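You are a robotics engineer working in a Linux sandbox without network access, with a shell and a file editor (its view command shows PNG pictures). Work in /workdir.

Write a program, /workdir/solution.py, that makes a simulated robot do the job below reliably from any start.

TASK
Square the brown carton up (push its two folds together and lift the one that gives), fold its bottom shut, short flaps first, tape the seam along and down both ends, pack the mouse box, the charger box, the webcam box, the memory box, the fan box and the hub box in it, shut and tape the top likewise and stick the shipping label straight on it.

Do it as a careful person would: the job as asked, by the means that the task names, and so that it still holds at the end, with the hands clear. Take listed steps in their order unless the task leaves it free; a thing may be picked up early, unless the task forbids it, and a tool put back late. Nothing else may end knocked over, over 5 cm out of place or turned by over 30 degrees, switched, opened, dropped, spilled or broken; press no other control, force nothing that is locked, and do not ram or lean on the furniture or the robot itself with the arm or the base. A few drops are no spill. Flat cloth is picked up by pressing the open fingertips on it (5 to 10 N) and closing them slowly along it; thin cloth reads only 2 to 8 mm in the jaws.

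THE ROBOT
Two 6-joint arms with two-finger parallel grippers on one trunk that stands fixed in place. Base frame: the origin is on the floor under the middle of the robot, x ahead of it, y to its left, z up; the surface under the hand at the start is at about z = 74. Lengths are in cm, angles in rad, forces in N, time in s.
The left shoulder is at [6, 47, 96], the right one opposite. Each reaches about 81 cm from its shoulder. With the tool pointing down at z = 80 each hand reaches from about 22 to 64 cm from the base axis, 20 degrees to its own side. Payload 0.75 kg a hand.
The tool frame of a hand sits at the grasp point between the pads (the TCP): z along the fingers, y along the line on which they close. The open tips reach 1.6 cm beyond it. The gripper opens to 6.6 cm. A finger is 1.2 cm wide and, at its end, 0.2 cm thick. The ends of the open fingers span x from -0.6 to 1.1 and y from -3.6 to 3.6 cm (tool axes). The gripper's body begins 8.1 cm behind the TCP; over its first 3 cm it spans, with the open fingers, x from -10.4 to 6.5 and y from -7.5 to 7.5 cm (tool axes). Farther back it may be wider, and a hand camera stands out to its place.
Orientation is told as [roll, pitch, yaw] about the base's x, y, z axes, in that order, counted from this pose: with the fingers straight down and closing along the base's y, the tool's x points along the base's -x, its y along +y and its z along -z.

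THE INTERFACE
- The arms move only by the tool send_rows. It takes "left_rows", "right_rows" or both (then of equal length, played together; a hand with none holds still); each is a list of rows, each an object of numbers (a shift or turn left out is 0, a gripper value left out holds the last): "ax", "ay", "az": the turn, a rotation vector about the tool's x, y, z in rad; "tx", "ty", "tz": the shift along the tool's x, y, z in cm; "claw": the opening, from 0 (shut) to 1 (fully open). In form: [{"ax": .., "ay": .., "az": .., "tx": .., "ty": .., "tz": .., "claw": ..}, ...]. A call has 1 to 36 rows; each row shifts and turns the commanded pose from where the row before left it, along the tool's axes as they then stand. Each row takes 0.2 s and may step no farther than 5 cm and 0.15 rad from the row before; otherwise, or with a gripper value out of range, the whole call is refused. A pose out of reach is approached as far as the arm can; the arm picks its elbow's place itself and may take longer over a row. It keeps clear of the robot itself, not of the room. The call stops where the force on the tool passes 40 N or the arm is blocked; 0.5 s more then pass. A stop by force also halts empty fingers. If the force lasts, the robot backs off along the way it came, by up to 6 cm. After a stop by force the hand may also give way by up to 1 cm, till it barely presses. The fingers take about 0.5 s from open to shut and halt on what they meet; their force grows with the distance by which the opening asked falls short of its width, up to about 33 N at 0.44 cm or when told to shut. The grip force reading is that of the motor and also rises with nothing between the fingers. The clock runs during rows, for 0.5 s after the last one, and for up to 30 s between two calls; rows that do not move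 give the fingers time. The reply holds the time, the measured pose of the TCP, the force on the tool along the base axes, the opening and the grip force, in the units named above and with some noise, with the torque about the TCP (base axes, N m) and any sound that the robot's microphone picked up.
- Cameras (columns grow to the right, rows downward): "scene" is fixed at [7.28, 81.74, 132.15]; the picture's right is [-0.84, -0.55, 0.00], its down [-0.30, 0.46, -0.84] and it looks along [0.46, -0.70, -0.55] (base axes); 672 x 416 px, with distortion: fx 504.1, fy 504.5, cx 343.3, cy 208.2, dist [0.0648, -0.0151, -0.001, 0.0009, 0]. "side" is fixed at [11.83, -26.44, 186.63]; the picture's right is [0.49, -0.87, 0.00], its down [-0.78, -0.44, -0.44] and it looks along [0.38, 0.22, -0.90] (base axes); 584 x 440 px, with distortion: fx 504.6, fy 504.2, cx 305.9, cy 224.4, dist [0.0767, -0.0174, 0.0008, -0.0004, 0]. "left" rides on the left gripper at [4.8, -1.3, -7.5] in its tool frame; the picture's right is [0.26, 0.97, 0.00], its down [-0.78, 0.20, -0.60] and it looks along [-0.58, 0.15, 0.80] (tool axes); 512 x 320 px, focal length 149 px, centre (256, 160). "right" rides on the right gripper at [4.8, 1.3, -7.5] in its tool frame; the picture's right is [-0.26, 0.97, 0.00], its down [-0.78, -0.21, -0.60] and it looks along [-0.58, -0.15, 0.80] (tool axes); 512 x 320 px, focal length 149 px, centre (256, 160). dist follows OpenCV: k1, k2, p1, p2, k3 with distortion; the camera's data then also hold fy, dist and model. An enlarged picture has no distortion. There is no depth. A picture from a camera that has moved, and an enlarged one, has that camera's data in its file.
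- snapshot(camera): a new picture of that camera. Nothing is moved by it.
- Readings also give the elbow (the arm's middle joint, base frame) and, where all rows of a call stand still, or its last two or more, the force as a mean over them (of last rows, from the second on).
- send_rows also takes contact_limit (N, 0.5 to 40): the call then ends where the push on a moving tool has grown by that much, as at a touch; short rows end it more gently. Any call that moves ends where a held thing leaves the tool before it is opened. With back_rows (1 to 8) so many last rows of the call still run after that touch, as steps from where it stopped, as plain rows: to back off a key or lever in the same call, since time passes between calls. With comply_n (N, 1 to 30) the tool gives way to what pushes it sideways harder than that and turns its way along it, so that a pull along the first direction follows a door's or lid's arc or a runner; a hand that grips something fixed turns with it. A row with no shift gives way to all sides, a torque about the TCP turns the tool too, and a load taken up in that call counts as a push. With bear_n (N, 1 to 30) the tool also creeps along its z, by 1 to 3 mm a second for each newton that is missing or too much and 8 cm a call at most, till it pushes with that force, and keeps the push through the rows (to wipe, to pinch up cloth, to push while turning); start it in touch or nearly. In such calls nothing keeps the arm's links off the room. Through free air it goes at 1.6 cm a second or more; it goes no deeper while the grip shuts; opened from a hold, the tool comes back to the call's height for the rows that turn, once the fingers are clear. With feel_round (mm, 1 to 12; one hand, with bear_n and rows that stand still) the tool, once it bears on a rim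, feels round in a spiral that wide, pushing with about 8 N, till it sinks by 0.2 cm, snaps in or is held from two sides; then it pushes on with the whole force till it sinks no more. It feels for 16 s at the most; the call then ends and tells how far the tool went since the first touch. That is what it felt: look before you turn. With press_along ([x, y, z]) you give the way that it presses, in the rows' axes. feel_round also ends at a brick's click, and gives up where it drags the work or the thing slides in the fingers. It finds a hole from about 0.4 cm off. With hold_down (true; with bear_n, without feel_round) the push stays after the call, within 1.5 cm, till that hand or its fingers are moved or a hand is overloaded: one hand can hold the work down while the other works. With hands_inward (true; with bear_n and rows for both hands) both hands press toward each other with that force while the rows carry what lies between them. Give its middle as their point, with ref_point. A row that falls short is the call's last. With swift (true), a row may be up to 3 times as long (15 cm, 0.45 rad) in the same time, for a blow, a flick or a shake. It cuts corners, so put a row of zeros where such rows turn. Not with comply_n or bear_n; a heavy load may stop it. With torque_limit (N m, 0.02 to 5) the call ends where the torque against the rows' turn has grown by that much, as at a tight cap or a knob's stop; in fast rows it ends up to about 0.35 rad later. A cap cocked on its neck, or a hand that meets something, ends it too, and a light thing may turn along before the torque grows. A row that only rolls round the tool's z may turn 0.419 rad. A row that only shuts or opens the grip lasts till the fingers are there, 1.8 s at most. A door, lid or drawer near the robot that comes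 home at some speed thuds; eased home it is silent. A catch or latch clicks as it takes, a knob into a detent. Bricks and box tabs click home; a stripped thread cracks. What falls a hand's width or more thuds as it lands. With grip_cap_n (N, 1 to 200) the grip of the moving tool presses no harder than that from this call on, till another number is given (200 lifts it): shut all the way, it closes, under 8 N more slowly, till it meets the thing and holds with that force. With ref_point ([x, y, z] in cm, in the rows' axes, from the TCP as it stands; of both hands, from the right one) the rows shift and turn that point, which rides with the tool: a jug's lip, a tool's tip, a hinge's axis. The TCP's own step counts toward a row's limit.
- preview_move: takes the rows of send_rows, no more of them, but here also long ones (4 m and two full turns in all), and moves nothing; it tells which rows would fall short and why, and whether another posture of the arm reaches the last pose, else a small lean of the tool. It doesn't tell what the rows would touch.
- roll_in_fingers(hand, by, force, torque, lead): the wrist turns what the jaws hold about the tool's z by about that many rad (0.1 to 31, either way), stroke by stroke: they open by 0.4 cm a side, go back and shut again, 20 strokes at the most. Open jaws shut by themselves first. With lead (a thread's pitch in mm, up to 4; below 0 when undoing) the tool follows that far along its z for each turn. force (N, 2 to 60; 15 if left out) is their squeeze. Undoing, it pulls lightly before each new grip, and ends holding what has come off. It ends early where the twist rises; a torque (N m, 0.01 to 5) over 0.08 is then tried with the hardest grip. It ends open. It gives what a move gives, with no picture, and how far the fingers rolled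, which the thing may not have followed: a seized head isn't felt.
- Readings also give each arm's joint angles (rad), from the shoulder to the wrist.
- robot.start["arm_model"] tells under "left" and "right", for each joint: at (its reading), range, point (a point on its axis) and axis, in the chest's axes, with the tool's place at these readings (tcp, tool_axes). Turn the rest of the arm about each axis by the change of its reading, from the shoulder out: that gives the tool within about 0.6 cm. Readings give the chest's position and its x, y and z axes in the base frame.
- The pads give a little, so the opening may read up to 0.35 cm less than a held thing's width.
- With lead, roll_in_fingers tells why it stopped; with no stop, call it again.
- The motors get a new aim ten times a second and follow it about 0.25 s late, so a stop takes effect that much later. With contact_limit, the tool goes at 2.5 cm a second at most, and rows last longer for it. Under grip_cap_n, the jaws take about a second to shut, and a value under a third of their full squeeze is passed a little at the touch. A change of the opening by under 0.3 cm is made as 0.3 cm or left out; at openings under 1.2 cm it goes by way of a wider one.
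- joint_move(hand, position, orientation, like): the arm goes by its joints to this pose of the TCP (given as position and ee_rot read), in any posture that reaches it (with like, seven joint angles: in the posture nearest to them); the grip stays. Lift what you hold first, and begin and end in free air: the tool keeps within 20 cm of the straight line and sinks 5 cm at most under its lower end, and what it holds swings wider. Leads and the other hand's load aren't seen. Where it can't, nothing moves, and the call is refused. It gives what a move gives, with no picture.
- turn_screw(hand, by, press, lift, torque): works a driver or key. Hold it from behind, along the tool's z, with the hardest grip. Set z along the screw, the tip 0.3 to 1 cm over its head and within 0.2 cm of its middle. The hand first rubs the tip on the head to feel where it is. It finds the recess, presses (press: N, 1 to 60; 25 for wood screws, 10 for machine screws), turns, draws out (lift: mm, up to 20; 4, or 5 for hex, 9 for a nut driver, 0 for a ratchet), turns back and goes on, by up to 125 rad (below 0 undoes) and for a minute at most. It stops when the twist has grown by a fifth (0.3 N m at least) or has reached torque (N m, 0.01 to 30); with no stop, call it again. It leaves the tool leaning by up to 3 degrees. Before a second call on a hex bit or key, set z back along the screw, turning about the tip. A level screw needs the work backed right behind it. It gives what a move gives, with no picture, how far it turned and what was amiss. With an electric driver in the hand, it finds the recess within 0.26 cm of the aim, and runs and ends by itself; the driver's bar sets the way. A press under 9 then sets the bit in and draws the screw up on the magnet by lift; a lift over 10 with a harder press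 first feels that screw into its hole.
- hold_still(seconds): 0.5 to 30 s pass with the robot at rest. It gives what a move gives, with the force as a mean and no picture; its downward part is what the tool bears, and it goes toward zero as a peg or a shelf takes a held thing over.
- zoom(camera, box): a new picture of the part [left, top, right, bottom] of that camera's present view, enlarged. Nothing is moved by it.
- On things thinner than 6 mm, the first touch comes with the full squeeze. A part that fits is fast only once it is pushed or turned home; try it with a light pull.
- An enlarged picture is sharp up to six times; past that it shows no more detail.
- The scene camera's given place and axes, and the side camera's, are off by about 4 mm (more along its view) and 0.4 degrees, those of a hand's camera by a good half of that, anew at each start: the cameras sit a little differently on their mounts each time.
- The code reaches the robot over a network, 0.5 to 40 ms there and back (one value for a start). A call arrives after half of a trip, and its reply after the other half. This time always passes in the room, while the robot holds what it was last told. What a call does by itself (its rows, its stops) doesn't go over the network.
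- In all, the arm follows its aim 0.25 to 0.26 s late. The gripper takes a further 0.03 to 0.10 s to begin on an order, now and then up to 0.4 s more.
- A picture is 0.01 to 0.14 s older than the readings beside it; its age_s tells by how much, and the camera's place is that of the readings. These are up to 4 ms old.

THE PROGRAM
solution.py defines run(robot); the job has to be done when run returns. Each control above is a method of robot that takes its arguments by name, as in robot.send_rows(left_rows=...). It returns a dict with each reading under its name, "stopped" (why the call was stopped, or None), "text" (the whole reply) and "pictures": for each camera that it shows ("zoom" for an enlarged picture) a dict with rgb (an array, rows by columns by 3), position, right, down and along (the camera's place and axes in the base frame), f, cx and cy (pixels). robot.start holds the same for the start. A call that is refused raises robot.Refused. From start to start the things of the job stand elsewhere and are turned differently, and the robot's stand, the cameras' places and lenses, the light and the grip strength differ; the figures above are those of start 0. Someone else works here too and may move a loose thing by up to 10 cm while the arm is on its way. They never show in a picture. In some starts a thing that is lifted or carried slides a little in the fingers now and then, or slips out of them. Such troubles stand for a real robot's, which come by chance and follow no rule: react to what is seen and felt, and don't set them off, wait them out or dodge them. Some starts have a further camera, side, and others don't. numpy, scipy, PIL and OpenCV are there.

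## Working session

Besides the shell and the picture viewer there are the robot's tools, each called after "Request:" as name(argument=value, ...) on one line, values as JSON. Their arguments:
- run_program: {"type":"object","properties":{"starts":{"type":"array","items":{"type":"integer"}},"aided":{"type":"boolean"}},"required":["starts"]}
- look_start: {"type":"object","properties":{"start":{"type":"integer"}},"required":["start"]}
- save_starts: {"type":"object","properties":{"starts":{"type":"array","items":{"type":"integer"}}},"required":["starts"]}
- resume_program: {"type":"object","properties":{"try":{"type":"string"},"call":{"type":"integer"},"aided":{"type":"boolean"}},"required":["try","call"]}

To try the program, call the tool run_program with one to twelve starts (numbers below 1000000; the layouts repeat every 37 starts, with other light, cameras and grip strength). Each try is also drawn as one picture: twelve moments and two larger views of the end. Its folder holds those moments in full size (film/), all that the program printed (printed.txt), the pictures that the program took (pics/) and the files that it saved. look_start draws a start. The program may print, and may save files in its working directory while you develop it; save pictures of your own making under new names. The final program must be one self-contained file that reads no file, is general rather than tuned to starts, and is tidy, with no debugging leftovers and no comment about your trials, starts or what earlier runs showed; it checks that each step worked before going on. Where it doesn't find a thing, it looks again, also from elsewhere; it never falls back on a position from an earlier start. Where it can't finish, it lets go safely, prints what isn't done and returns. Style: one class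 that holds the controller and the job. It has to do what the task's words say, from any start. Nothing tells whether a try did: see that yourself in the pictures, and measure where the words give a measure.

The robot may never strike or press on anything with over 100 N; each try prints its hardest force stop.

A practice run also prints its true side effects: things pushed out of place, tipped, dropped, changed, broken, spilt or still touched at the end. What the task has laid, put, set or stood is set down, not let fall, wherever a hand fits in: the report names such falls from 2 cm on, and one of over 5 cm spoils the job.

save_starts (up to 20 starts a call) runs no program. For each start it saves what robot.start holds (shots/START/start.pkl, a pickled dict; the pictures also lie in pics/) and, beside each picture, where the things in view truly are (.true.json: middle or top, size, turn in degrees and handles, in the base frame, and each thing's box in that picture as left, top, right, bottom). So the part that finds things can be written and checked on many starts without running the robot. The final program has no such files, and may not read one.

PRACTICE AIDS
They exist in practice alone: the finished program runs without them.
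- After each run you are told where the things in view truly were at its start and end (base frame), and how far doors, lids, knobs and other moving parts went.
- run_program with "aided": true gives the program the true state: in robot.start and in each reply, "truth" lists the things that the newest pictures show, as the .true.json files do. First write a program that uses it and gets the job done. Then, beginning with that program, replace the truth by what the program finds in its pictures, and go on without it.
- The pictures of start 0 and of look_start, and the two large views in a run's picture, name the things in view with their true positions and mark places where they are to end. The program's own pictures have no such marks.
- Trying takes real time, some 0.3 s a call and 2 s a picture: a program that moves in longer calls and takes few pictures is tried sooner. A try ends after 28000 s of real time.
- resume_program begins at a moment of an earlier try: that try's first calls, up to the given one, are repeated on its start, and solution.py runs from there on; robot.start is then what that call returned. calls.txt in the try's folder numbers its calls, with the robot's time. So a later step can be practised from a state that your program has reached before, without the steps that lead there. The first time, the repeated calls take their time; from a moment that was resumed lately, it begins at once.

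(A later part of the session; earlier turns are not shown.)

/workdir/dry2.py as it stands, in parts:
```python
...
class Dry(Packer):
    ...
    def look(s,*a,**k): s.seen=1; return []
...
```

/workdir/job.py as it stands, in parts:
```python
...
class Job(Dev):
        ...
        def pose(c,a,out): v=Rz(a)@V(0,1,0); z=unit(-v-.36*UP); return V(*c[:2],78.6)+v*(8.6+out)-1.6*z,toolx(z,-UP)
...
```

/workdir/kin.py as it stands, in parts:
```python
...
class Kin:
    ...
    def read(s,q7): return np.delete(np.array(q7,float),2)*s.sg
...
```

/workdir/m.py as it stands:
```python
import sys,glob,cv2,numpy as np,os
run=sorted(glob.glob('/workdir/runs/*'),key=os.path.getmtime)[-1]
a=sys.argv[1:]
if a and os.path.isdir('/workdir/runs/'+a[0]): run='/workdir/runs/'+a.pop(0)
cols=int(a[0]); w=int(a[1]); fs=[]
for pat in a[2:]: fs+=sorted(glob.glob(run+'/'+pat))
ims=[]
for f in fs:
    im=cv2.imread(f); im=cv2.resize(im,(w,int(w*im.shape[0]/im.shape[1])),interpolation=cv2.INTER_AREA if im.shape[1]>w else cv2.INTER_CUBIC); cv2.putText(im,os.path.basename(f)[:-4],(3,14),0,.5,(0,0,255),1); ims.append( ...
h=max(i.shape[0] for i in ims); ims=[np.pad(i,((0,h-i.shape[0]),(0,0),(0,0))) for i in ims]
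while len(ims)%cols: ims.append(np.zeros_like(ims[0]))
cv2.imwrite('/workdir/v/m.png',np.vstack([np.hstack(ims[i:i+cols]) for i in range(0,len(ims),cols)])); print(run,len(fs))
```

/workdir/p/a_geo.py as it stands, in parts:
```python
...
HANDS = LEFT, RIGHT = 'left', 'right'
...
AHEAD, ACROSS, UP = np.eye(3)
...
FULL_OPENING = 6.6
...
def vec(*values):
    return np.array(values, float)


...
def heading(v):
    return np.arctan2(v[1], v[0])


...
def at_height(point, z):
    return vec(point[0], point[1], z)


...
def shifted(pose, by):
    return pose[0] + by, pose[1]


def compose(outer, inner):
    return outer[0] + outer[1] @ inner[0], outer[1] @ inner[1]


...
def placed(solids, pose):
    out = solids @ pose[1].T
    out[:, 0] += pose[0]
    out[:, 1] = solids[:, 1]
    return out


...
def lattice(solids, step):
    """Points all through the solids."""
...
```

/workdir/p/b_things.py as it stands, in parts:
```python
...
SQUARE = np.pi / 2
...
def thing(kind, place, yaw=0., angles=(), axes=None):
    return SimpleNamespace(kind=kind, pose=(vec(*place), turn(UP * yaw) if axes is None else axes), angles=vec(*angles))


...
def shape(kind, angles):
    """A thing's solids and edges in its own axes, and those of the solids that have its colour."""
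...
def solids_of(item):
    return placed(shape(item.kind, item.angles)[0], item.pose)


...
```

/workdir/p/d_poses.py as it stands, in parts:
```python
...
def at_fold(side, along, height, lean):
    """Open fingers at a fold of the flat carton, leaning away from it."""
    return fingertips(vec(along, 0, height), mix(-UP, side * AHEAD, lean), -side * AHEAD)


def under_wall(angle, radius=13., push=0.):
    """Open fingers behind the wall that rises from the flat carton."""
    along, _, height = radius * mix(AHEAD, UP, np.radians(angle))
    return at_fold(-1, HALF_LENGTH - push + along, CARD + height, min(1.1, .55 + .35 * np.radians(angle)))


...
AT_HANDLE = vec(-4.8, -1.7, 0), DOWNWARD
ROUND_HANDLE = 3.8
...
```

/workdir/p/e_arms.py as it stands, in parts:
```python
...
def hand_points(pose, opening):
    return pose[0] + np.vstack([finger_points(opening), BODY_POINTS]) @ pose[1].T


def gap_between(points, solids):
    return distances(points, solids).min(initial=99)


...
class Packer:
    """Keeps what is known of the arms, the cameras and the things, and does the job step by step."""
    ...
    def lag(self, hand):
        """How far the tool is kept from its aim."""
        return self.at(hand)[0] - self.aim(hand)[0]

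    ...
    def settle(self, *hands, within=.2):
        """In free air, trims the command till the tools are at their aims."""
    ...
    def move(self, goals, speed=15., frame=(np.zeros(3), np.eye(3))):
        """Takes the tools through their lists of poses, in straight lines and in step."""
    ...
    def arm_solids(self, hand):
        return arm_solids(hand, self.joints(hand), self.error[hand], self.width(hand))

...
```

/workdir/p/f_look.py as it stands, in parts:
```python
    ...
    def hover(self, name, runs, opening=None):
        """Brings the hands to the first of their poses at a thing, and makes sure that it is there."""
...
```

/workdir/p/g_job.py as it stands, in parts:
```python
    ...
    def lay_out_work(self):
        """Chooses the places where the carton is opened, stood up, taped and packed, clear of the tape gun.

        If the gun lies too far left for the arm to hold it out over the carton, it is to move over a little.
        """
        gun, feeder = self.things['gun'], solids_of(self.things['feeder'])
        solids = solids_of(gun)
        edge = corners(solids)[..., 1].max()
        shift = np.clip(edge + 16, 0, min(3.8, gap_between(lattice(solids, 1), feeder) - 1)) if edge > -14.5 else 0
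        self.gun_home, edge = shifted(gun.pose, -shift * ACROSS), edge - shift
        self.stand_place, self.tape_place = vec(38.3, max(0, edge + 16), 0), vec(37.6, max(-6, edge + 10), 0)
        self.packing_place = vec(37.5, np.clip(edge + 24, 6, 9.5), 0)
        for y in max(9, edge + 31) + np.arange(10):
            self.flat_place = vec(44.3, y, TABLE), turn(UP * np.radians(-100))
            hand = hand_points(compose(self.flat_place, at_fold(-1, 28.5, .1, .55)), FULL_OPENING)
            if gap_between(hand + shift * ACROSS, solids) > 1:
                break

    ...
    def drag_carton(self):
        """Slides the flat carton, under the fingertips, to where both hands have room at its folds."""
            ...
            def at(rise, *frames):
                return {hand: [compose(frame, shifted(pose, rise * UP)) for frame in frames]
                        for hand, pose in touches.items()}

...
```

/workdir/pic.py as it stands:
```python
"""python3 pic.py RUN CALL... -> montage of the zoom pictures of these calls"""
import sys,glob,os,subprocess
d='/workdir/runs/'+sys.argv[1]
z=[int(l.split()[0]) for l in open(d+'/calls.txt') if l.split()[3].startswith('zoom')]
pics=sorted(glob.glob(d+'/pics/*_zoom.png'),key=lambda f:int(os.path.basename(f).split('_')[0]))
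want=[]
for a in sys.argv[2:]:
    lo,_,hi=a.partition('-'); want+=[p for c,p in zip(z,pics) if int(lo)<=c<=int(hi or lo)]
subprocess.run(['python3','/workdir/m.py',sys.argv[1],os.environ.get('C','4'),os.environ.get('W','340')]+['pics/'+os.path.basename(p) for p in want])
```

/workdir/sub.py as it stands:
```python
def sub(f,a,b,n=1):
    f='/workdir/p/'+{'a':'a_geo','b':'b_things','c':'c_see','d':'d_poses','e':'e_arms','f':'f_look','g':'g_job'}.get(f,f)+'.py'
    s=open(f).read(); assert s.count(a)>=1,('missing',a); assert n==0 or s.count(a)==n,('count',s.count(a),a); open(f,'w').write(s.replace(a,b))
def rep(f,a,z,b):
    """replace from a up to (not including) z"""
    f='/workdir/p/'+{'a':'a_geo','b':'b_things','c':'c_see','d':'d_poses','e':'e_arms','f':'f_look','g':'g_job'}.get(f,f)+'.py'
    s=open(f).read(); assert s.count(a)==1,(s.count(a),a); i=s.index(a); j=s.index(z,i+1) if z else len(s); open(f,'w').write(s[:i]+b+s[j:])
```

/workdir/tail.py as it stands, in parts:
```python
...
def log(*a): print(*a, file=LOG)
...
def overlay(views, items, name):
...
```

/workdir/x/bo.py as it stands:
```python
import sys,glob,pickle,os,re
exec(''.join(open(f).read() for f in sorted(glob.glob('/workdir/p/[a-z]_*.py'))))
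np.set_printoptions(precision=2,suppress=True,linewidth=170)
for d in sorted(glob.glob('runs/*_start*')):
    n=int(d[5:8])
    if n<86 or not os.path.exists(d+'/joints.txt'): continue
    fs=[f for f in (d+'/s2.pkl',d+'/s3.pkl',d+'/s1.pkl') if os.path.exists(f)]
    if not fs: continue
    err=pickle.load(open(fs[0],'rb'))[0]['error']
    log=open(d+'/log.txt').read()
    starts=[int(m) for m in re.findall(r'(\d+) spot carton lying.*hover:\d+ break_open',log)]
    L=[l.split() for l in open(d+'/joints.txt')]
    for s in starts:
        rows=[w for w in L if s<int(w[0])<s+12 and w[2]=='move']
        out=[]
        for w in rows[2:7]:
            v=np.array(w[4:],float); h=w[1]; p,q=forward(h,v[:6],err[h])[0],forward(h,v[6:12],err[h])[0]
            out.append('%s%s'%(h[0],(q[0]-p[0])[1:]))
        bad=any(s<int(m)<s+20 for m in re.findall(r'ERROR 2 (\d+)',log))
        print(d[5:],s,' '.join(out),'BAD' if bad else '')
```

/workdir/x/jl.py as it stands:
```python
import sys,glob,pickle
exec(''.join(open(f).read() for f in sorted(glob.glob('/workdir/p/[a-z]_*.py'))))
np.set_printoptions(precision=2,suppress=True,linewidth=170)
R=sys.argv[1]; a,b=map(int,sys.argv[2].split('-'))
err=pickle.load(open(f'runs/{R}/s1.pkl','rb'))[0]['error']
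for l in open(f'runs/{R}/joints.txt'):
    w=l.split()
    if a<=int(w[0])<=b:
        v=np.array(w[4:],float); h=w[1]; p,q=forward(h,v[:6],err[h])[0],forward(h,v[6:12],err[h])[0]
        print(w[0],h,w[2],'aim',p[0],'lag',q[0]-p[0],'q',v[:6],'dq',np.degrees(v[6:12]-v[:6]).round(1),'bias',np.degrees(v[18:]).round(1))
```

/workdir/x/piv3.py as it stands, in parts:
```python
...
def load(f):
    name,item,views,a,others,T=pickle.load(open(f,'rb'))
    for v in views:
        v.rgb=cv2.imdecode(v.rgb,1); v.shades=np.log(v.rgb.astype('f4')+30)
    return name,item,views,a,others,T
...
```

View /workdir/v/ver.png

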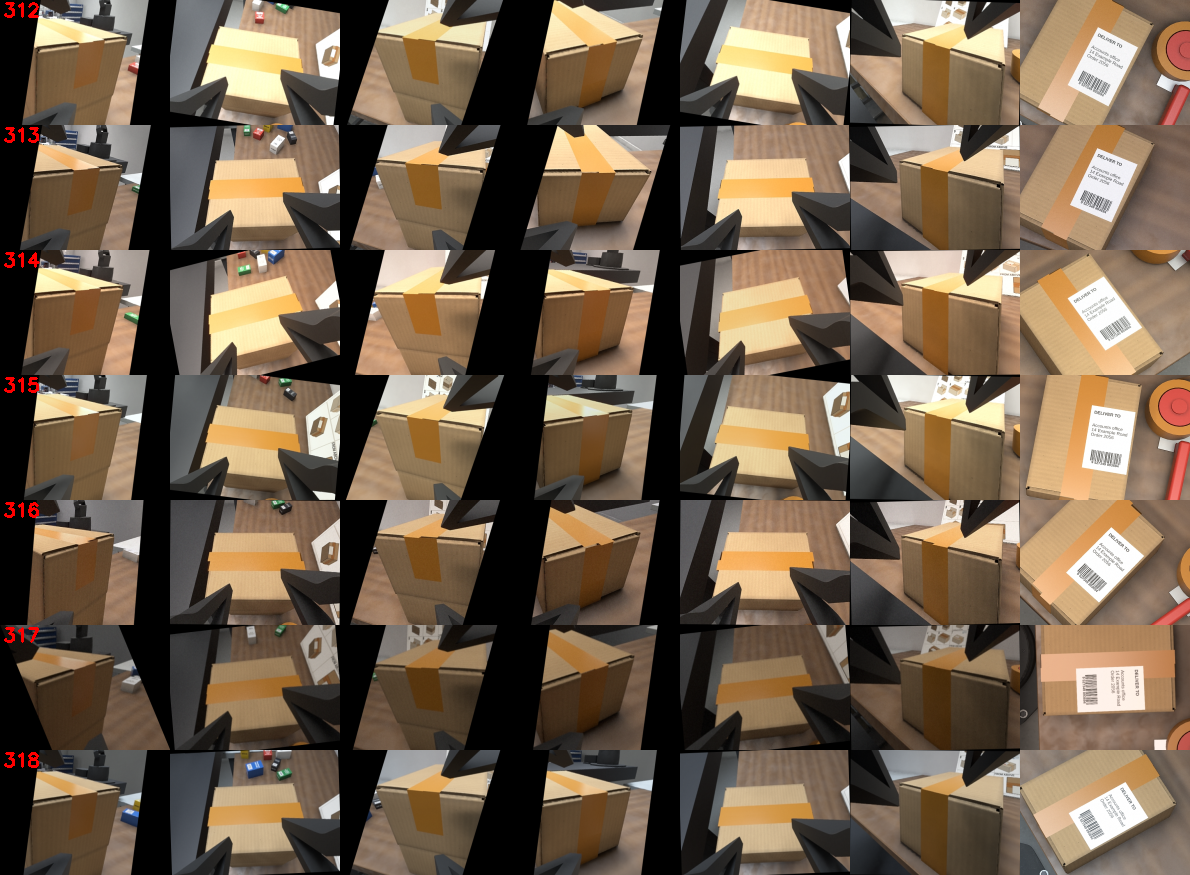

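```bash
cd /workdir && grep -n -B4 -A8 "ERROR" runs/116_start316/log.txt | cut -c1-200; python3 x/jl.py 116_start316 274-284 | cut -c1-150; echo; grep -n -B2 -A22 "ERROR 9 467" runs/116_start317/log.txt | cut -c1-200; python3 x/bo.py | grep 116_
```

```text
40-STEP 5 shut and tape the bottom  call 262 t 443 real 448
41-   268 spot carton tube [37.68 -5.55 87.1 ] yaw 0.5 [ 3. 86. 82.  0.  0.] q0.80 c0.64 moved 0.0 | err [-0.17 -0.19  0.  ] 0.5 bab=-0 baw=92 frb=0 leb=85 lew=88 rib=86 riw=88 | hover:1271 close_long
42-   276 spot carton tube [38.11 -5.83 87.1 ] yaw -0.4 [-2. 90. 90. 90. 90.] q0.82 c0.45 moved 0.5 | err [-0.02 -0.18  0.  ] -0.4 bab=89 baw=88 frb=90 leb=90 lew=92 rib=90 riw=92 | check_seam:1795 cl
43-   281 spot gun gun [ 47.43 -21.12  76.9 ] yaw -12.0 q0.72 c0.53 moved 0.1 | err [-0.07 -0.12  0.  ] 0.0 tilt 0 | hover:1271 close_in:1279 grip_gun:1912
44:ERROR 5 282 RuntimeError('the right hand is held up') ['tape_seam:2045', 'take_gun:1941', 'grip_gun:1912', 'close_in:1281', 'settle:1018']
45-RECOVER 282
46-   293 spot carton tube [38.34 -4.92 87.1 ] yaw 0.3 [-2. 88. 89. 42. 52.] q0.88 c0.55 moved 0.9 | err [ 0.   -0.16  0.  ] -0.7 bab=42 baw=89 frb=53 frt=-1 leb=88 lew=91 rib=88 riw=91 | recover:2209
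47-STEP 5 shut and tape the bottom  call 293 t 487 real 486
48-   299 spot carton tube [38.32 -4.92 87.1 ] yaw 0.3 [-2. 88. 89. 42. 52.] q0.84 c0.59 moved 0.0 | err [-0.01 -0.16  0.  ] -0.7 bab=42 baw=89 frb=53 leb=88 lew=91 rib=88 riw=91 | hover:1271 close_lo
49-   308 spot carton tube [38.62 -5.25 87.1 ] yaw 0.7 [-2. 90. 90. 90. 90.] q0.82 c0.58 moved 0.5 | err [-0.06 -0.09  0.  ] -0.3 bab=89 baw=88 frb=90 leb=90 lew=92 rib=90 riw=92 | check_seam:1795 clo
50-   313 spot gun gun [ 47.48 -21.13  76.9 ] yaw -11.6 q0.74 c0.53 moved 0.1 | err [-0.02 -0.13  0.  ] 0.4 tilt 0 | hover:1271 close_in:1279 grip_gun:1912
51-   317 spot gun gun [ 47.76 -21.29  76.9 ] yaw -12.1 q0.74 c0.54 moved 0.3 | err [ 0.26 -0.29  0.  ] -0.1 tilt 0 | close_in:1282 grip_gun:1912 take_gun:1941
52-   324 gauge gun slid [-0.07 -0.02 -0.01] [-0.3  0.5  0.3] w 2.16 | err [-0.04 -0.37  0.16] 0.4 tilt 91 | gauge_gun:1957 tape_seam:2047
278 right travel aim [ 42.44 -21.83  85.9 ] lag [-0.08  0.12  0.08] q [0.6  0.46 1.62 0.01 1.09 0.79] dq [ 0.1 -0.2  0.1  0.2 -0.1 -0.2] bias [0. 0. 0
282 right move aim [ 42.38 -21.79  81.9 ] lag [0.67 0.86 2.87] q [0.6  0.53 1.65 0.01 0.98 0.79] dq [ 0.2 -3.3 -0.6  0.7  0.2 -2.5] bias [0. 0. 0. 0. 
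283 left move aim [36.58 -5.84 94.98] lag [-0.22 -0.11  0.32] q [-0.86  0.52  1.52 -1.25  0.58 -0.02] dq [-0.2 -0.3  0.1 -0.3  0.1  0.3] bias [ 0. -0.
284 left move aim [36.55 -1.63 97.68] lag [-0.34 -0.27  0.62] q [-0.79  0.39  1.65 -1.23  0.64  0.  ] dq [-0.3 -0.4 -0.2 -0.5  0.5  0.2] bias [ 0. -0.

77-   463 spot fan fan [46.2  60.06 75.2 ] yaw -0.1 q0.96 c0.54 moved 0.0 | err [-0.2   0.16  0.  ] -0.1 tilt 0 | close_in:1282 take_box:1445 pack:1550
78-  STOPPED 467 stopped in row 15 (left hand): the held thing left the tool; the commanded pose is now the measured one
79:ERROR 9 467 RuntimeError('the arm stopped short (stopped in row 15 (left hand): the held thing left the tool; the commanded pose is now the measured one)') ['pack:1555', 'approach:1158', 'travel:11
80-RECOVER 467
81-   475 spot fan fan [51.48 43.99 75.2 ] yaw -153.8 q0.79 c0.43 moved 5.7 | err [-0.32  0.19 -1.  ] 0.2 tilt 23 | <genexpr>:1232 spot_fallen:1233 find_fallen:1261
82-   475 spot fan fan [51.56 44.05 76.1 ] yaw -149.6 q0.78 c0.49 moved 5.7 | err [-0.24  0.25 -0.1 ] 4.4 tilt 23 | <genexpr>:1232 spot_fallen:1233 find_fallen:1261
83-   475 MISS fan fan [51.49 43.13 78.4 ] yaw -145.8 q0.74 c0.36 moved 6.5 | err [-0.31 -0.67  2.2 ] 8.2 tilt 23 | <genexpr>:1232 spot_fallen:1233 find_fallen:1261
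84-   475 MISS fan fan [51.51 42.87 79.7 ] yaw -150.4 q0.63 c0.36 moved 6.7 | err [-0.29 -0.93  3.5 ] 3.6 tilt 23 | <genexpr>:1232 spot_fallen:1233 find_fallen:1261
85-   475 MISS fan fan [52.17 44.2  76.33] yaw -65.1 q0.92 c0.16 moved 5.9 | err [0.37 0.4  0.13] -1.1 tilt 23 | <genexpr>:1232 spot_fallen:1233 find_fallen:1261
86-   475 MISS fan fan [50.47 43.18 75.81] yaw 120.6 q0.87 c0.45 moved 6.2 | err [-1.33 -0.62 -0.39] 4.6 tilt 23 | <genexpr>:1232 spot_fallen:1233 find_fallen:1261
87-   475 spot fan fan [51.7  44.15 75.08] yaw 26.9 q0.97 c0.38 moved 5.8 | err [-0.1   0.35 -1.12] 0.9 tilt 23 | <genexpr>:1232 spot_fallen:1233 find_fallen:1261
88-   475 spot fan fan [51.7  44.14 75.08] yaw -58.6 q0.98 c0.39 moved 5.8 | err [-0.1   0.34 -1.12] 5.4 tilt 23 | <genexpr>:1232 spot_fallen:1233 find_fallen:1261
89-   475 spot fan fan [51.59 44.12 75.81] yaw 27.1 q0.98 c0.41 moved 5.7 | err [-0.21  0.32 -0.39] 1.1 tilt 23 | <genexpr>:1232 spot_fallen:1233 find_fallen:1261
90-   475 spot fan fan [51.58 44.11 75.9 ] yaw -73.1 q0.95 c0.42 moved 5.7 | err [-0.22  0.31 -0.3 ] -9.1 tilt 23 | <genexpr>:1232 spot_fallen:1233 find_fallen:1261
91-   481 spot carton crate [38.13  9.04 79.2 ] yaw 0.5 [  0.   0.  -0. -88. -89.] q0.93 c0.52 moved 0.0 | err [-0.1   0.19  0.  ] -0.5 bat=-88 | recover:2209 recover:2344 <genexpr>:2228
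92-   487 spot fan fan [51.76 44.19 75.2 ] yaw -64.3 q0.73 c0.50 moved 0.2 | err [-0.04  0.39 -1.  ] -0.3 tilt 23 | <genexpr>:1232 spot_fallen:1233 find_fallen:1261
93-   487 spot fan fan [51.65 44.08 76.1 ] yaw -60.6 q0.77 c0.58 moved 0.1 | err [-0.15  0.28 -0.1 ] 3.4 tilt 23 | <genexpr>:1232 spot_fallen:1233 find_fallen:1261
94-   487 spot fan fan [51.32 42.76 78.4 ] yaw 24.0 q0.76 c0.36 moved 1.4 | err [-0.48 -1.04  2.2 ] -2.0 tilt 23 | <genexpr>:1232 spot_fallen:1233 find_fallen:1261
95-   487 spot fan fan [51.62 42.5  79.7 ] yaw 23.4 q0.78 c0.24 moved 1.6 | err [-0.18 -1.3   3.5 ] -2.6 tilt 23 | <genexpr>:1232 spot_fallen:1233 find_fallen:1261
96-   487 MISS fan fan [50.89 44.61 77.33] yaw 28.8 q0.95 c0.32 moved 1.0 | err [-0.91  0.81  1.13] 2.8 tilt 23 | <genexpr>:1232 spot_fallen:1233 find_fallen:1261
97-   487 MISS fan fan [52.69 45.65 76.54] yaw 57.6 q0.87 c0.04 moved 1.9 | err [0.89 1.85 0.34] 31.6 tilt 23 | <genexpr>:1232 spot_fallen:1233 find_fallen:1261
98-   487 spot fan fan [51.6  44.06 76.1 ] yaw -63.6 q0.97 c0.62 moved 0.3 | err [-0.2   0.26 -0.1 ] 0.4 tilt 23 | <genexpr>:1232 spot_fallen:1233 find_fallen:1261
99-   487 spot fan fan [51.53 43.87 76.55] yaw -54.5 q0.96 c0.52 moved 0.3 | err [-0.27  0.07  0.35] 9.5 tilt 23 | <genexpr>:1232 spot_fallen:1233 find_fallen:1261
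100-   487 spot fan fan [51.58 43.93 76.21] yaw 25.7 q0.95 c0.44 moved 0.2 | err [-0.22  0.13  0.01] -0.3 tilt 23 | <genexpr>:1232 spot_fallen:1233 find_fallen:1261
101-   487 spot fan fan [51.63 44.07 76.07] yaw 26.5 q0.99 c0.62 moved 0.3 | err [-0.17  0.27 -0.13] 0.5 tilt 23 | <genexpr>:1232 spot_fallen:1233 find_fallen:1261
116_start312 151 l[ 0.89 -0.06] r[-0.18  0.15] r[-2.02 -1.74] l[ 0.93 -0.35] r[0.18 2.16] 
116_start313 183 l[ 0.78 -0.02] r[-0.47  0.02] r[-2.   -1.28] l[ 0.92 -0.47] r[0.1  1.65] 
116_start314 198 l[ 0.51 -0.01] r[-0.47  0.2 ] r[-1.71 -1.19] l[ 1.06 -0.24] r[0.12 2.2 ] 
116_start315 187 l[ 1.1  -0.02] r[0.01 0.16] r[-1.9 -2. ] l[ 0.45 -0.  ] r[0.06 0.19] 
116_start316 174 l[0.93 0.25] r[-0.18  0.39] r[-2.14 -2.  ] l[0.95 0.01] r[0.29 2.46] 
116_start317 172 l[ 0.68 -0.09] r[-0.45  0.06] r[-1.89 -1.43] l[ 0.91 -0.24] r[0.12 2.15] 
116_start318 204 l[ 0.58 -0.01] r[-0.57  0.12] r[-1.88 -0.9 ] l[ 1.19 -0.26] r[0.08 2.04] 
116_start319 197 l[0.46 0.16] r[-0.47  0.09] r[-1.79 -1.2 ] l[0. 0.] r[0. 0.] BAD
116_start319 246 l[ 0.45 -0.01] r[-0.57  0.02] r[-1.61 -1.11] l[ 0.85 -0.11] r[0.04 2.13] 
116_start320 126 l[0.93 0.03] r[-0.18  0.14] r[-2.03 -1.88] l[ 1.18 -0.26] r[0.11 2.21] 
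116_start321 177 l[ 0.56 -0.02] r[-0.57  0.07] r[-1.68 -1.06] l[ 0.89 -0.16] r[0.2  1.54] 
116_start322 173 l[ 0.95 -0.05] r[-0.39  0.06] r[-2.15 -1.37] l[ 0.7  -0.41] r[0.18 0.9 ] 
116_start323 144 l[ 0.76 -0.05] r[-0.47  0.06] r[-2.01 -1.63] l[ 0.94 -0.34] r[0.16 2.22] 
```

```bash
cd /workdir && grep -n "HAND_BODY\b" p/a_geo.py p/b_things.py p/c_see.py | head; sed -n 1,60p dry2.py
```

```text
p/a_geo.py:230:HAND_BODY = np.array([block((-3.5, -7.5, -11), (2.5, 7.5, -7.5)), block((-11, -2.2, -14.5), (-5.5, 2.2, -9.7)),
p/a_geo.py:247:    return np.vstack([links, placed(np.vstack([HAND_BODY, finger_solids(opening)]), pose)])
"""ideal robot, known things: reach and clearance of the whole job. python3 dry2.py [layouts]"""
import glob,pickle,sys,time,traceback
exec(''.join(open(f).read() for f in sorted(glob.glob('/workdir/p/[a-z]_*.py'))))
np.set_printoptions(precision=2,suppress=True,linewidth=170)
LAY=pickle.load(open('st/layouts.pkl','rb'))
class Fake:
    class Refused(Exception): pass
    def __init__(s,n): s.start=pickle.load(open(f'/workdir/shots/{n}/start.pkl','rb')); s.n=0; s.rows=0; s.w={h:6.6 for h in HANDS}
    def rep(s):
        s.n+=1; r=dict(s.start)
        for h in HANDS: r[h+'_joint angles']=np.insert(s.p.arm[h].wish*MIRROR[h],2,0); r[h+'_width']=s.w[h]
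        return r
    def send_rows(s,**kw):
        for h in HANDS:
            rows=kw.get(h+'_rows')
            if rows and 'claw' in rows[0]:
                s.w[h]=rows[0]['claw']*6.6
                if s.w[h]==0:
                    f=sys._getframe(4); n=f.f_code.co_name
                    if n=='take_box': L=f.f_locals; s.w[h]=BOXES[L['name']][np.abs(L['grasp'][1][:2,1]).argmax()]-.1
                    if n=='grip_flap': s.w[h]=.23
                    if n=='grip_gun': s.w[h]=2.1
        s.rows+=len(rows or kw['left_rows']); return s.rep()
    def __getattr__(s,k): return lambda **kw: s.rep()
class Dry(Packer):
    def survey(s): s.park(*HANDS); s.things=s.lay; s.wood_end=62; s.lay_out_work()
    def find(s,name,*a): s.robot.n+=2; return s.things[name]
    def gauge(s,*a): pass
    def check_packed(s,*a): pass
    def check_tape(s,*a):
        try: Packer.check_tape(s)
        except RuntimeError as e:
            if "tape" not in str(e): raise
    def feel_roller(s): pass
    def peer(s,*a):
        s.seen=0; Packer.peer(s,*a)
        if not s.seen: s.worst[('peer','r','%.0f'%a[2][0])]=(-1,0)
        return []
    def tape_end(s,side,tilt,torque):
        s.roll(6,(13.3*side,-3.3-.8*side,tilt)); free=s.aim(RIGHT); tw=lambda r:compose(shifted(free,r*UP-1.9*side*AHEAD),(0*UP,turn(UP*side*.5)))
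        pose=s.things['gun'].pose; s.move({RIGHT:[tw(r) for r in ((0,-.5,3) if side>0 else (0,1.5,-2.3))]+[shifted(free,(4.5 if side>0 else 1.2)*UP)]})
    def attempt(s,*a):
        for f in a: f()
        return True
    def look(s,*a,**k): s.seen=1; return []
    def spot(s,name,item,*a,**k): return None if name=='feeder' else item
    def play(s,paths,opening=None):
        f=sys._getframe(1)
        while f.f_code.co_name in('move','move_gun','roll','settle','grip','release','travel','approach','park','hover','close_in','carry_tube','pass_straight_wrist','<listcomp>'): f=f.f_back
        where=f.f_code.co_name
        for i in range(0,max(map(len,paths.values())),2):
            Q={h:paths[h][i] if h in paths else s.arm[h].wish for h in HANDS}
            for h in paths:
                a=s.arm[h]; pose,el,wr,_=forward(h,Q[h]); w=s.width(h); o=RIGHT if h==LEFT else LEFT
                P=hand_points(pose,w); body=P[len(P)-len(BODY_POINTS):]
                G={n:gap_between(P,solids_of(t)) for n,t in s.things.items() if n!=a.held and n!='carton' and not(where=='take_box' and n==f.f_locals['name']) and not(n=='gun' and 'gun' in where) and not(n=='feeder' and 'label' in where) and not (n in BOXES and n==f.f_locals.get('name')) and where!='nudge_to_wall'}
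                G['table']=body[:,2].min()-74; G['plat']=min(gap_between(P,PLATFORM),gap_between(np.linspace(el,wr,7),PLATFORM[:1])-4); G['arm']=gap_between(P,arm_solids(o,Q[o],NO_ERROR,s.width(o)))
                if a.held=='gun':
                    gp=lattice(placed(shape('gun',())[0],compose(pose,a.grasp)),3); G['gun-feeder']=gap_between(gp,solids_of(s.things['feeder'])); G['gun-arm']=gap_between(gp,arm_solids(o,Q[o],NO_ERROR,0))
                    if where not in('tape_seam','tape_end'): G['gun-carton']=gap_between(np.vstack([gp,P]),solids_of(s.things['carton']))
```

```bash
cd /workdir && sed -n 228,249p p/a_geo.py; sed -n 60,90p dry2.py; cat > x/gg.py <<'E'
import glob,pickle,sys,copy
exec(''.join(open(f).read() for f in sorted(glob.glob('/workdir/p/[a-z]_*.py'))))
np.set_printoptions(precision=2,suppress=True,linewidth=170)
LAY=pickle.load(open('st/layouts.pkl','rb'))
exec(open('dry2.py').read().split("class Fake")[0].split('\n',1)[1])
print(type(LAY), list(LAY)[:2] if isinstance(LAY,dict) else LAY[0].keys())
E
python3 x/gg.py
```

```text
HAND_BODY = np.array([block((-3.5, -7.5, -11), (2.5, 7.5, -7.5)), block((-11, -2.2, -14.5), (-5.5, 2.2, -9.7)),
                      block((-6, -3, -23), (3, 3, -11)), block((4, -2.5, -8.7), (6.3, 2.5, -6.6))])
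PLATFORM = np.array([block((-30, -62, 80), (18, 62, 83.3))]
                    + [block((-1, 40 * side, 83), (13, 54 * side, 100)) for side in (-1, 1)])


def finger_solids(opening):
    """The tapering fingers as steps, in the tool's axes."""
    return np.array([block((-.6 - .29 * back, side * opening / 2, TIP - back - 1.1),
                           (.6 + .29 * back, side * (opening / 2 + .25 + .27 * back), TIP - back + .9))
                     for side in (-1, 1) for back in (.9, 2.9, 4.9, 6.9)])


def arm_solids(hand, joints, error, opening):
    pose, elbow, wrist, axes = forward(hand, joints, error)
    links = [block((-4, -4, -4), (4, 4, norm(end - start) + 3), (start, axes_from(end - start, axes[1])))
             for start, end in ((SHOULDER[hand], elbow), (elbow, wrist))]
    return np.vstack([links, placed(np.vstack([HAND_BODY, finger_solids(opening)]), pose)])


                    if where not in('tape_seam','tape_end'): G['gun-carton']=gap_between(np.vstack([gp,P]),solids_of(s.things['carton']))
                    G['torque']=132-1.53*norm((wr-SHOULDER[h])[:2])-.85*norm((pose[0]-SHOULDER[h])[:2])+1
                if where in('pack','take_box','set_box_down','peel_label','take_gun','grip_gun'): G['carton']=gap_between(body,solids_of(s.things['carton']))
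                G['q5']=abs(Q[h][4])*5 if sys._getframe(1).f_code.co_name=='move' else 9
                for k,g in G.items():
                    key=(where,h[0],k)
                    if g<min(.5,s.worst.get(key,(9,))[0]): s.worst[key]=g,f.f_lineno
        super().play(paths,opening)
for n in [int(a) for a in sys.argv[1:]] or range(37):
    r=Fake(n); p=r.p=Dry(r); p.lay=LAY[n]; p.worst={}; t=time.time()
    g=p.lay['gun']; k=0
    try: p.work(); end='ok'
    except Exception as e: end='FAIL %s @ %s'%(e,[f'{x.name}:{x.line[:50]}' for x in traceback.extract_tb(e.__traceback__)[2:4]] if not isinstance(e,RuntimeError) else [f'{x.name}:{x.lineno}' for x in traceback.extract_tb(e.__traceback__)[2:]])
    print(n,end,'y0 %.0f'%p.flat_place[0][1],'calls',r.n,'rows',r.rows,'%.0fs'%(time.time()-t),' '.join('%s/%s/%s:%.1f@%d'%(*k,*v) for k,v in p.worst.items()),flush=True)
<class 'dict'> [0, 1]
```

```bash
cd /workdir && cat > x/gg.py <<'E'
import glob,pickle,sys,copy
exec(''.join(open(f).read() for f in sorted(glob.glob('/workdir/p/[a-z]_*.py'))))
np.set_printoptions(precision=1,suppress=True,linewidth=170)
LAY=pickle.load(open('st/layouts.pkl','rb'))
out=[]
for n in range(37):
    p=Packer.__new__(Packer); p.things=LAY[n]; p.lay_out_work()
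    tube=thing('tube',at_height(p.tape_place,87.1),0,(0,SQUARE,SQUARE,SQUARE,SQUARE))
    h=compose(p.gun_home,AT_HANDLE)
    gap=min(gap_between(hand_points(shifted(h,r*UP),3.8),solids_of(tube)) for r in (0,3,6,9))
    g2=gap_between(lattice(placed(shape('gun',())[0],p.gun_home),1),solids_of(tube))
    out.append((gap,n,g2,p.things['gun'].pose[0][:2],p.gun_home[0][:2],np.degrees(heading(p.gun_home[1][:,0])),h[0][:2],p.tape_place[1]))
for o in sorted(out,key=lambda o:o[0])[:12]: print('gap %.1f lay %d gun-gap %.1f gun %s home %s yaw %.0f handle %s tape y %.1f'%o)
E
python3 x/gg.py
```

```text
gap 0.8 lay 19 gun-gap 1.7 gun [ 42.2 -20.9] home [ 42.2 -20.9] yaw -7 handle [ 37.2 -22. ] tape y -5.2
gap 0.9 lay 12 gun-gap 1.7 gun [ 45.6 -20.4] home [ 45.6 -20.4] yaw -6 handle [ 40.6 -21.5] tape y -4.6
gap 1.1 lay 2 gun-gap 1.7 gun [ 45.2 -20.8] home [ 45.2 -20.8] yaw -5 handle [ 40.3 -22.1] tape y -5.0
gap 1.7 lay 13 gun-gap 1.9 gun [ 45.  -22.2] home [ 45.  -22.2] yaw -3 handle [ 40.1 -23.6] tape y -6.0
gap 1.9 lay 21 gun-gap 3.2 gun [ 49.6 -21.2] home [ 49.6 -21.2] yaw -0 handle [ 44.8 -22.8] tape y -5.1
gap 1.9 lay 32 gun-gap 3.1 gun [ 49.4 -22. ] home [ 49.4 -22. ] yaw -0 handle [ 44.6 -23.7] tape y -6.0
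gap 2.0 lay 16 gun-gap 1.7 gun [ 44.3 -22. ] home [ 44.3 -22. ] yaw 0 handle [ 39.5 -23.8] tape y -5.9
gap 2.1 lay 30 gun-gap 1.7 gun [ 43.6 -16.4] home [ 43.6 -20.2] yaw 1 handle [ 38.8 -22. ] tape y -4.1
gap 2.3 lay 24 gun-gap 3.7 gun [ 50.3 -22.3] home [ 50.3 -22.3] yaw 1 handle [ 45.5 -24.1] tape y -6.0
gap 2.3 lay 10 gun-gap 6.0 gun [ 57.4 -21. ] home [ 57.4 -21. ] yaw -8 handle [ 52.4 -22. ] tape y -5.3
gap 2.3 lay 9 gun-gap 4.7 gun [ 52.1 -16. ] home [ 52.1 -19.8] yaw 2 handle [ 47.3 -21.7] tape y -3.5
gap 2.4 lay 6 gun-gap 2.1 gun [ 44.9 -22.5] home [ 44.9 -22.5] yaw 0 handle [ 40.1 -24.2] tape y -6.0
```

```bash
cd /workdir && sed -i 's/\[:12\]/[:40]/' x/gg.py && python3 x/gg.py | grep "lay 20 "; python3 - <<'E'
import pickle,glob
exec(''.join(open(f).read() for f in sorted(glob.glob('/workdir/p/[a-z]_*.py'))))
np.set_printoptions(precision=1,suppress=True,linewidth=170)
for s in (1,5):
    d=pickle.load(open(f'runs/116_start316/s{s}.pkl','rb'))[0]
    print(d['tape_place'],d['gun_home'][0],d['things']['gun'].pose[0],np.degrees(heading(d['things']['gun'].pose[1][:,0])))
d=pickle.load(open(f'runs/116_start316/e282.pkl','rb'))[0]
p=Packer.__new__(Packer); vars(p).update(d)
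P=hand_points(p.at(RIGHT),3.8)
for n,t in p.things.items(): print(n,round(gap_between(P,solids_of(t)),2))
print('arm',gap_between(P,p.arm_solids(LEFT)), gap_between(lattice(p.arm_solids(RIGHT),1),p.arm_solids(LEFT)), d['reading']['right_force'])
E
grep -n "spot gun" runs/116_start316/log.txt | cut -c1-150; python3 pic.py 116_start316 279-281
```

```text
gap 3.0 lay 20 gun-gap 2.2 gun [ 47.6 -21.5] home [ 47.6 -21.5] yaw 9 handle [ 43.1 -23.9] tape y -4.7
[37.6 -5.7  0. ] [ 47.5 -21.1  76.9] [ 47.5 -21.1  76.9] -11.737179504992648
[37.6 -5.7  0. ] [ 47.5 -21.1  76.9] [ 47.5 -21.1  76.9] -11.737179504992648
carton 0.21
gun 4.55
feeder 11.59
mouse 74.65
webcam 79.54
memory 64.12
fan 72.87
charger 66.25
hub 60.3
arm 7.5872409954354625 7.5872409954354625 [-8.5, -8.3, 30.8]
3:   60 spot gun gun [ 47.63 -21.15  76.9 ] yaw -11.8 q0.72 c0.74 moved 11.4 | err [ 0.13 -0.15  0.  ] 0.2 tilt 0 | locate:1332 survey:1341
43:   281 spot gun gun [ 47.43 -21.12  76.9 ] yaw -12.0 q0.72 c0.53 moved 0.1 | err [-0.07 -0.12  0.  ] 0.0 tilt 0 | hover:1271 close_in:1279 grip_gun
50:   313 spot gun gun [ 47.48 -21.13  76.9 ] yaw -11.6 q0.74 c0.53 moved 0.1 | err [-0.02 -0.13  0.  ] 0.4 tilt 0 | hover:1271 close_in:1279 grip_gun
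51:   317 spot gun gun [ 47.76 -21.29  76.9 ] yaw -12.1 q0.74 c0.54 moved 0.3 | err [ 0.26 -0.29  0.  ] -0.1 tilt 0 | close_in:1282 grip_gun:1912 take
68:   378 spot gun gun [ 47.36 -20.82  76.9 ] yaw -11.7 q0.72 c0.57 moved 0.3 | err [-0.04 -0.12  0.  ] -0.7 tilt 0 | let_go_of_gun:1927 put_gun_back:
117:   756 spot gun gun [ 47.39 -21.32  76.9 ] yaw -6.7 q0.77 c0.57 moved 0.5 | err [-0.01 -0.22  0.  ] 0.3 tilt 0 | hover:1271 close_in:1279 grip_gun
118:   762 spot gun gun [ 47.55 -21.34  76.9 ] yaw -6.9 q0.71 c0.55 moved 0.2 | err [ 0.15 -0.24  0.  ] 0.1 tilt 0 | close_in:1282 grip_gun:1912 take_
135:   825 spot gun gun [ 47.19 -21.12  76.9 ] yaw -10.8 q0.73 c0.57 moved 0.3 | err [-0.01 -0.12  0.  ] -0.8 tilt 0 | let_go_of_gun:1927 put_gun_back
/workdir/runs/116_start316 3
```

View /workdir/v/m.png

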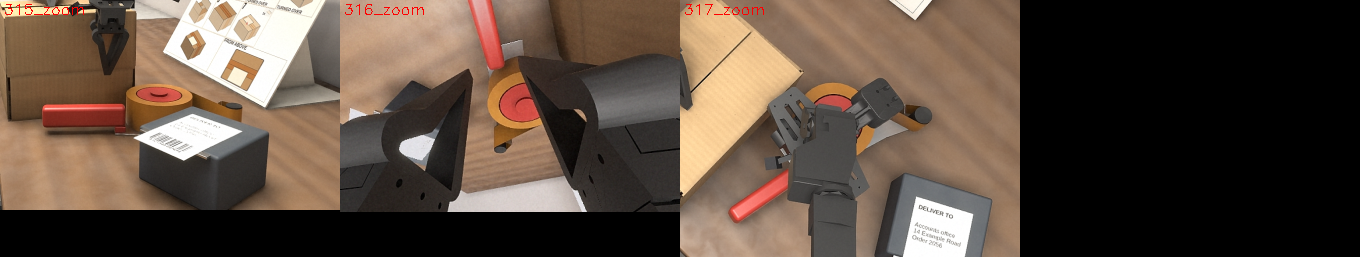

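```bash
cd /workdir && PYTHONPATH=. python3 - <<'E'
from sub import *
sub('g',"""        self.stand_place, self.tape_place = vec(38.3, max(0, edge + 16), 0), vec(37.6, max(-6, edge + 10), 0)
""","""        hand_edge = hand_points(compose(self.gun_home, AT_HANDLE), ROUND_HANDLE)[:, 1].max()
        self.stand_place = vec(38.3, max(0, edge + 16), 0)
        self.tape_place = vec(37.6, max(-6, edge + 10, hand_edge + 9.6), 0)
""")
E
python3 x/gg.py | head -8; grep -n -A14 "ERROR 9 491" runs/116_start317/log.txt | grep -v "genexpr" | cut -c1-200; sed -n '/ERROR 9 510/,/STEP 10/p' runs/116_start317/log.txt | grep -v "spot_fallen" | cut -c1-200; ls runs/116_start317/f0[45]*
```

```text
gap 1.3 lay 2 gun-gap 1.9 gun [ 45.2 -20.8] home [ 45.2 -20.8] yaw -5 handle [ 40.3 -22.1] tape y -4.8
gap 1.3 lay 12 gun-gap 2.1 gun [ 45.6 -20.4] home [ 45.6 -20.4] yaw -6 handle [ 40.6 -21.5] tape y -4.2
gap 1.3 lay 19 gun-gap 2.2 gun [ 42.2 -20.9] home [ 42.2 -20.9] yaw -7 handle [ 37.2 -22. ] tape y -4.7
gap 1.7 lay 13 gun-gap 1.9 gun [ 45.  -22.2] home [ 45.  -22.2] yaw -3 handle [ 40.1 -23.6] tape y -6.0
gap 1.9 lay 21 gun-gap 3.2 gun [ 49.6 -21.2] home [ 49.6 -21.2] yaw -0 handle [ 44.8 -22.8] tape y -5.1
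gap 1.9 lay 32 gun-gap 3.1 gun [ 49.4 -22. ] home [ 49.4 -22. ] yaw -0 handle [ 44.6 -23.7] tape y -6.0
gap 2.0 lay 16 gun-gap 1.7 gun [ 44.3 -22. ] home [ 44.3 -22. ] yaw 0 handle [ 39.5 -23.8] tape y -5.9
gap 2.1 lay 30 gun-gap 1.7 gun [ 43.6 -16.4] home [ 43.6 -20.2] yaw 1 handle [ 38.8 -22. ] tape y -4.1
104:ERROR 9 491 RuntimeError('the fan box does not lie flat') ['pack:1550', 'take_box:1445', 'close_in:1279', 'hover:1271', 'find:1250']
105-RECOVER 491
117-STEP 9 pack the fan box  call 506 t 810 real 696
118-   510 spot fan fan [50.93 44.01 75.53] yaw 28.4 q0.93 c0.49 moved 0.6 | err [-0.27  0.41  0.33] 5.4 tilt 0 | hover:1271 close_in:1279 take_box:1445
ERROR 9 510 RuntimeError('the fan box does not lie flat') ['pack:1550', 'take_box:1445', 'close_in:1279', 'hover:1271', 'find:1250']
RECOVER 510
   519 spot carton crate [38.13  9.04 79.2 ] yaw 0.5 [  0.   0.  -0. -88. -89.] q0.92 c0.54 moved 0.0 | err [-0.1   0.19  0.  ] -0.5 bat=-88 baw=90 let=0 | recover:2209 recover:2344 <genexpr>:2228
STEP 9 pack the fan box  call 525 t 856 real 729
   529 spot fan fan [51.06 43.79 75.2 ] yaw 23.0 q0.95 c0.44 moved 0.1 | err [-0.14  0.19  0.  ] 0.0 tilt 0 | hover:1271 close_in:1279 take_box:1445
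   533 spot fan fan [51.04 43.8  75.2 ] yaw 23.6 q0.93 c0.43 moved 0.0 | err [-0.16  0.2   0.  ] 0.6 tilt 0 | close_in:1282 take_box:1445 pack:1550
   540 spot carton crate [38.11  9.04 79.2 ] yaw 0.5 [  0.   0.  -0. -88. -89.] q0.94 c0.52 moved 0.0 | err [-0.12  0.19  0.  ] -0.5 bab=90 bat=-88 baw=90 leb=90 let=0 lew=90 rib=90 rit=0 | pack:1556
   544 gauge fan slid [-0.13  0.    0.13] [ 0.1 -2.3 -0.2] w 5.44 | err [-0.31  0.18  0.15] 0.1 tilt 25 | pack:1558
STEP 10 pack the memory box  call 566 t 897 real 760
runs/116_start317/f0408_carton.jpg
runs/116_start317/f0413_hub.jpg
runs/116_start317/f0420_hub.jpg
runs/116_start317/f0427_carton.jpg
runs/116_start317/f0431_held.jpg
runs/116_start317/f0458_fan.jpg
runs/116_start317/f0463_fan.jpg
runs/116_start317/f0475_fan.jpg
runs/116_start317/f0481_carton.jpg
runs/116_start317/f0487_fan.jpg
runs/116_start317/f0491_fan.jpg
runs/116_start317/f0500_carton.jpg
runs/116_start317/f0506_fan.jpg
runs/116_start317/f0510_fan.jpg
runs/116_start317/f0519_carton.jpg
runs/116_start317/f0525_fan.jpg
runs/116_start317/f0529_fan.jpg
runs/116_start317/f0533_fan.jpg
runs/116_start317/f0540_carton.jpg
runs/116_start317/f0544_held.jpg
runs/116_start317/f0570_memory.jpg
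runs/116_start317/f0575_memory.jpg
runs/116_start317/f0582_carton.jpg
runs/116_start317/f0586_held.jpg
```

```bash
cd /workdir; grep -n -A8 "^def fingertips" p/*.py | cut -c1-160; grep -n -E "STEP 2|ERROR 2" -A4 runs/116_start319/log.txt | cut -c1-170 | head -24
```

```text
p/a_geo.py:74:def fingertips(point, z, x):
p/a_geo.py-75-    """The tool pose that has the ends of the fingers at the point."""
p/a_geo.py-76-    axes = axes_from(z, x)
p/a_geo.py-77-    return point - TIP * axes[:, 2], axes
p/a_geo.py-78-
p/a_geo.py-79-
p/a_geo.py-80-def shifted(pose, by):
p/a_geo.py-81-    return pose[0] + by, pose[1]
p/a_geo.py-82-
27:STEP 2 square the carton up  call 177 t 250 real 276
28-   183 spot carton lying [32.63  5.37 74.  ] yaw -70.5 [88.  0.  0.  0.  0.] q0.72 c0.59 moved 0.1 |  bab=0 bat=0 baw=178 frb=0 frt=0 leb=0 let=0 lew=2 rib=-0 riw=2 | 
29-   191 spot carton lying [44.94 16.87 74.  ] yaw -99.3 [88.  0.  0.  0.  0.] q0.76 c0.72 moved 0.7 |  baw=178 frb=0 frt=0 leb=0 let=0 lew=2 rib=0 riw=2 | drag_carton:1
30-   197 spot carton lying [44.98 16.84 74.  ] yaw -99.2 [88.  0.  0.  0.  0.] q0.79 c0.78 moved 0.1 | err [-0.22  0.34 -0.2 ] -0.2 bab=0 bat=0 baw=178 leb=0 let=0 lew=2
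31-  STOPPED 203 stopped in row 20 (right hand): the force on the tool passed its limit at 40 N (the readings are from after the stop); the commanded pose is now the meas
32:ERROR 2 203 RuntimeError('the arm stopped short (stopped in row 20 (right hand): the force on the tool passed its limit at 40 N (the readings are from after the stop);
33-RECOVER 203
34-   215 spot carton lying [47.54 23.24 74.  ] yaw -96.1 [86.  0.  0.  0.  0.] q0.62 c0.43 moved 6.9 |  bab=0 bat=0 baw=178 leb=0 rib=-0 riw=2 | recover:2209 recover:234
35:STEP 2 square the carton up  call 215 t 317 real 312
36-   219 spot carton lying [47.69 25.14 74.  ] yaw -95.7 [86.  0.  0.  0.  0.] q0.73 c0.67 moved 1.9 |  bab=0 bat=0 baw=178 frb=-0 frt=-0 leb=0 let=0 lew=2 | hover:1271 
37-   226 spot carton lying [44.9 17.1 74. ] yaw -93.3 [86.  0.  0.  0.  0.] q0.72 c0.70 moved 0.6 |  bab=0 bat=0 baw=178 frb=0 frt=0 leb=0 let=0 lew=2 | drag_carton:1641
38-   232 spot carton lying [44.88 17.14 74.  ] yaw -93.3 [86.  0.  0.  0.  0.] q0.65 c0.72 moved 0.0 | err [-0.32  0.34 -0.2 ] -0.3 bab=0 bat=0 baw=178 frb=0 frt=0 leb=0
39-   240 spot carton lying [44.52 17.   74.  ] yaw -100.3 [86.  0.  0.  0.  0.] q0.66 c0.66 moved 0.2 | err [-0.28  0.3  -0.2 ] -0.3 baw=178 frb=0 frt=0 leb=0 let=0 lew=
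--
153:STEP 20 take the hands away  call 906 t 1308 real 1113
154-END call 906 t 1308 real 1113
```

```bash
cd /workdir && cat > x/bo2.py <<'E'
def film(tag):
    n=s.robot.n
    v=Packer.look(s,compose(frame,(vec(6,0,4),np.eye(3)))[0],19)
    overlay(v,[],'g%s'%tag); T=s.robot.T
    log(tag,'L',s.lag(LEFT).round(1),np.round(s.reading['left_force']),'R',s.lag(RIGHT).round(1),np.round(s.reading['right_force']),[(k[13:],t.get('now'),t['centre']) for k,t in T.items() if 'wall' in k and s.robot.fresh[k]>n])
s.drag_carton()
runs = {LEFT: [at_fold(1, -12.5, 7, .35), at_fold(1, -11, .2, .35)],
        RIGHT: [at_fold(-1, 28.5, 7, .55), at_fold(-1, 28.5, .1, .55), under_wall(75)]}
frame = s.hover('carton', runs, FULL_OPENING)
s.move({LEFT: [at_fold(1, -12.5, 1, .35)], RIGHT: [at_fold(-1, 28.5, 1, .55)]}, 8, frame)
s.settle(*HANDS)
s.move({LEFT: [at_fold(1, -12.3, .3, .35), at_fold(1, -11.2, .35, .35)],
           RIGHT: [at_fold(-1, 28.1, .4, .55), at_fold(-1, 26.1, .45, .55)]}, 2, frame)
film('a')
lift = [at_fold(-1, 25.2, 1.8, .55), at_fold(-1, 24.4, 3.6, .6), under_wall(18, 15.5, 2.2)]
s.move({RIGHT: lift}, 2, frame)
film('b')
rise = (25, 15, 1.9), (35, 14.5, 1.3), (45, 14, .9), (55, 14, .6), (65, 14, .6), (78, 14, .6)
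for st in rise:
    angle=st[0]
    try: s.move({LEFT: [at_fold(1, -11, 1 + angle / 78, max(.35, np.radians(angle - 38)))], RIGHT: [under_wall(*st)]}, 4, frame)
    finally: film('c%d'%angle)
raise SystemExit
E
./build run=116_start319 from=2 pre=bo2 v=0
```

```text
resume 116_start319 call 177
```

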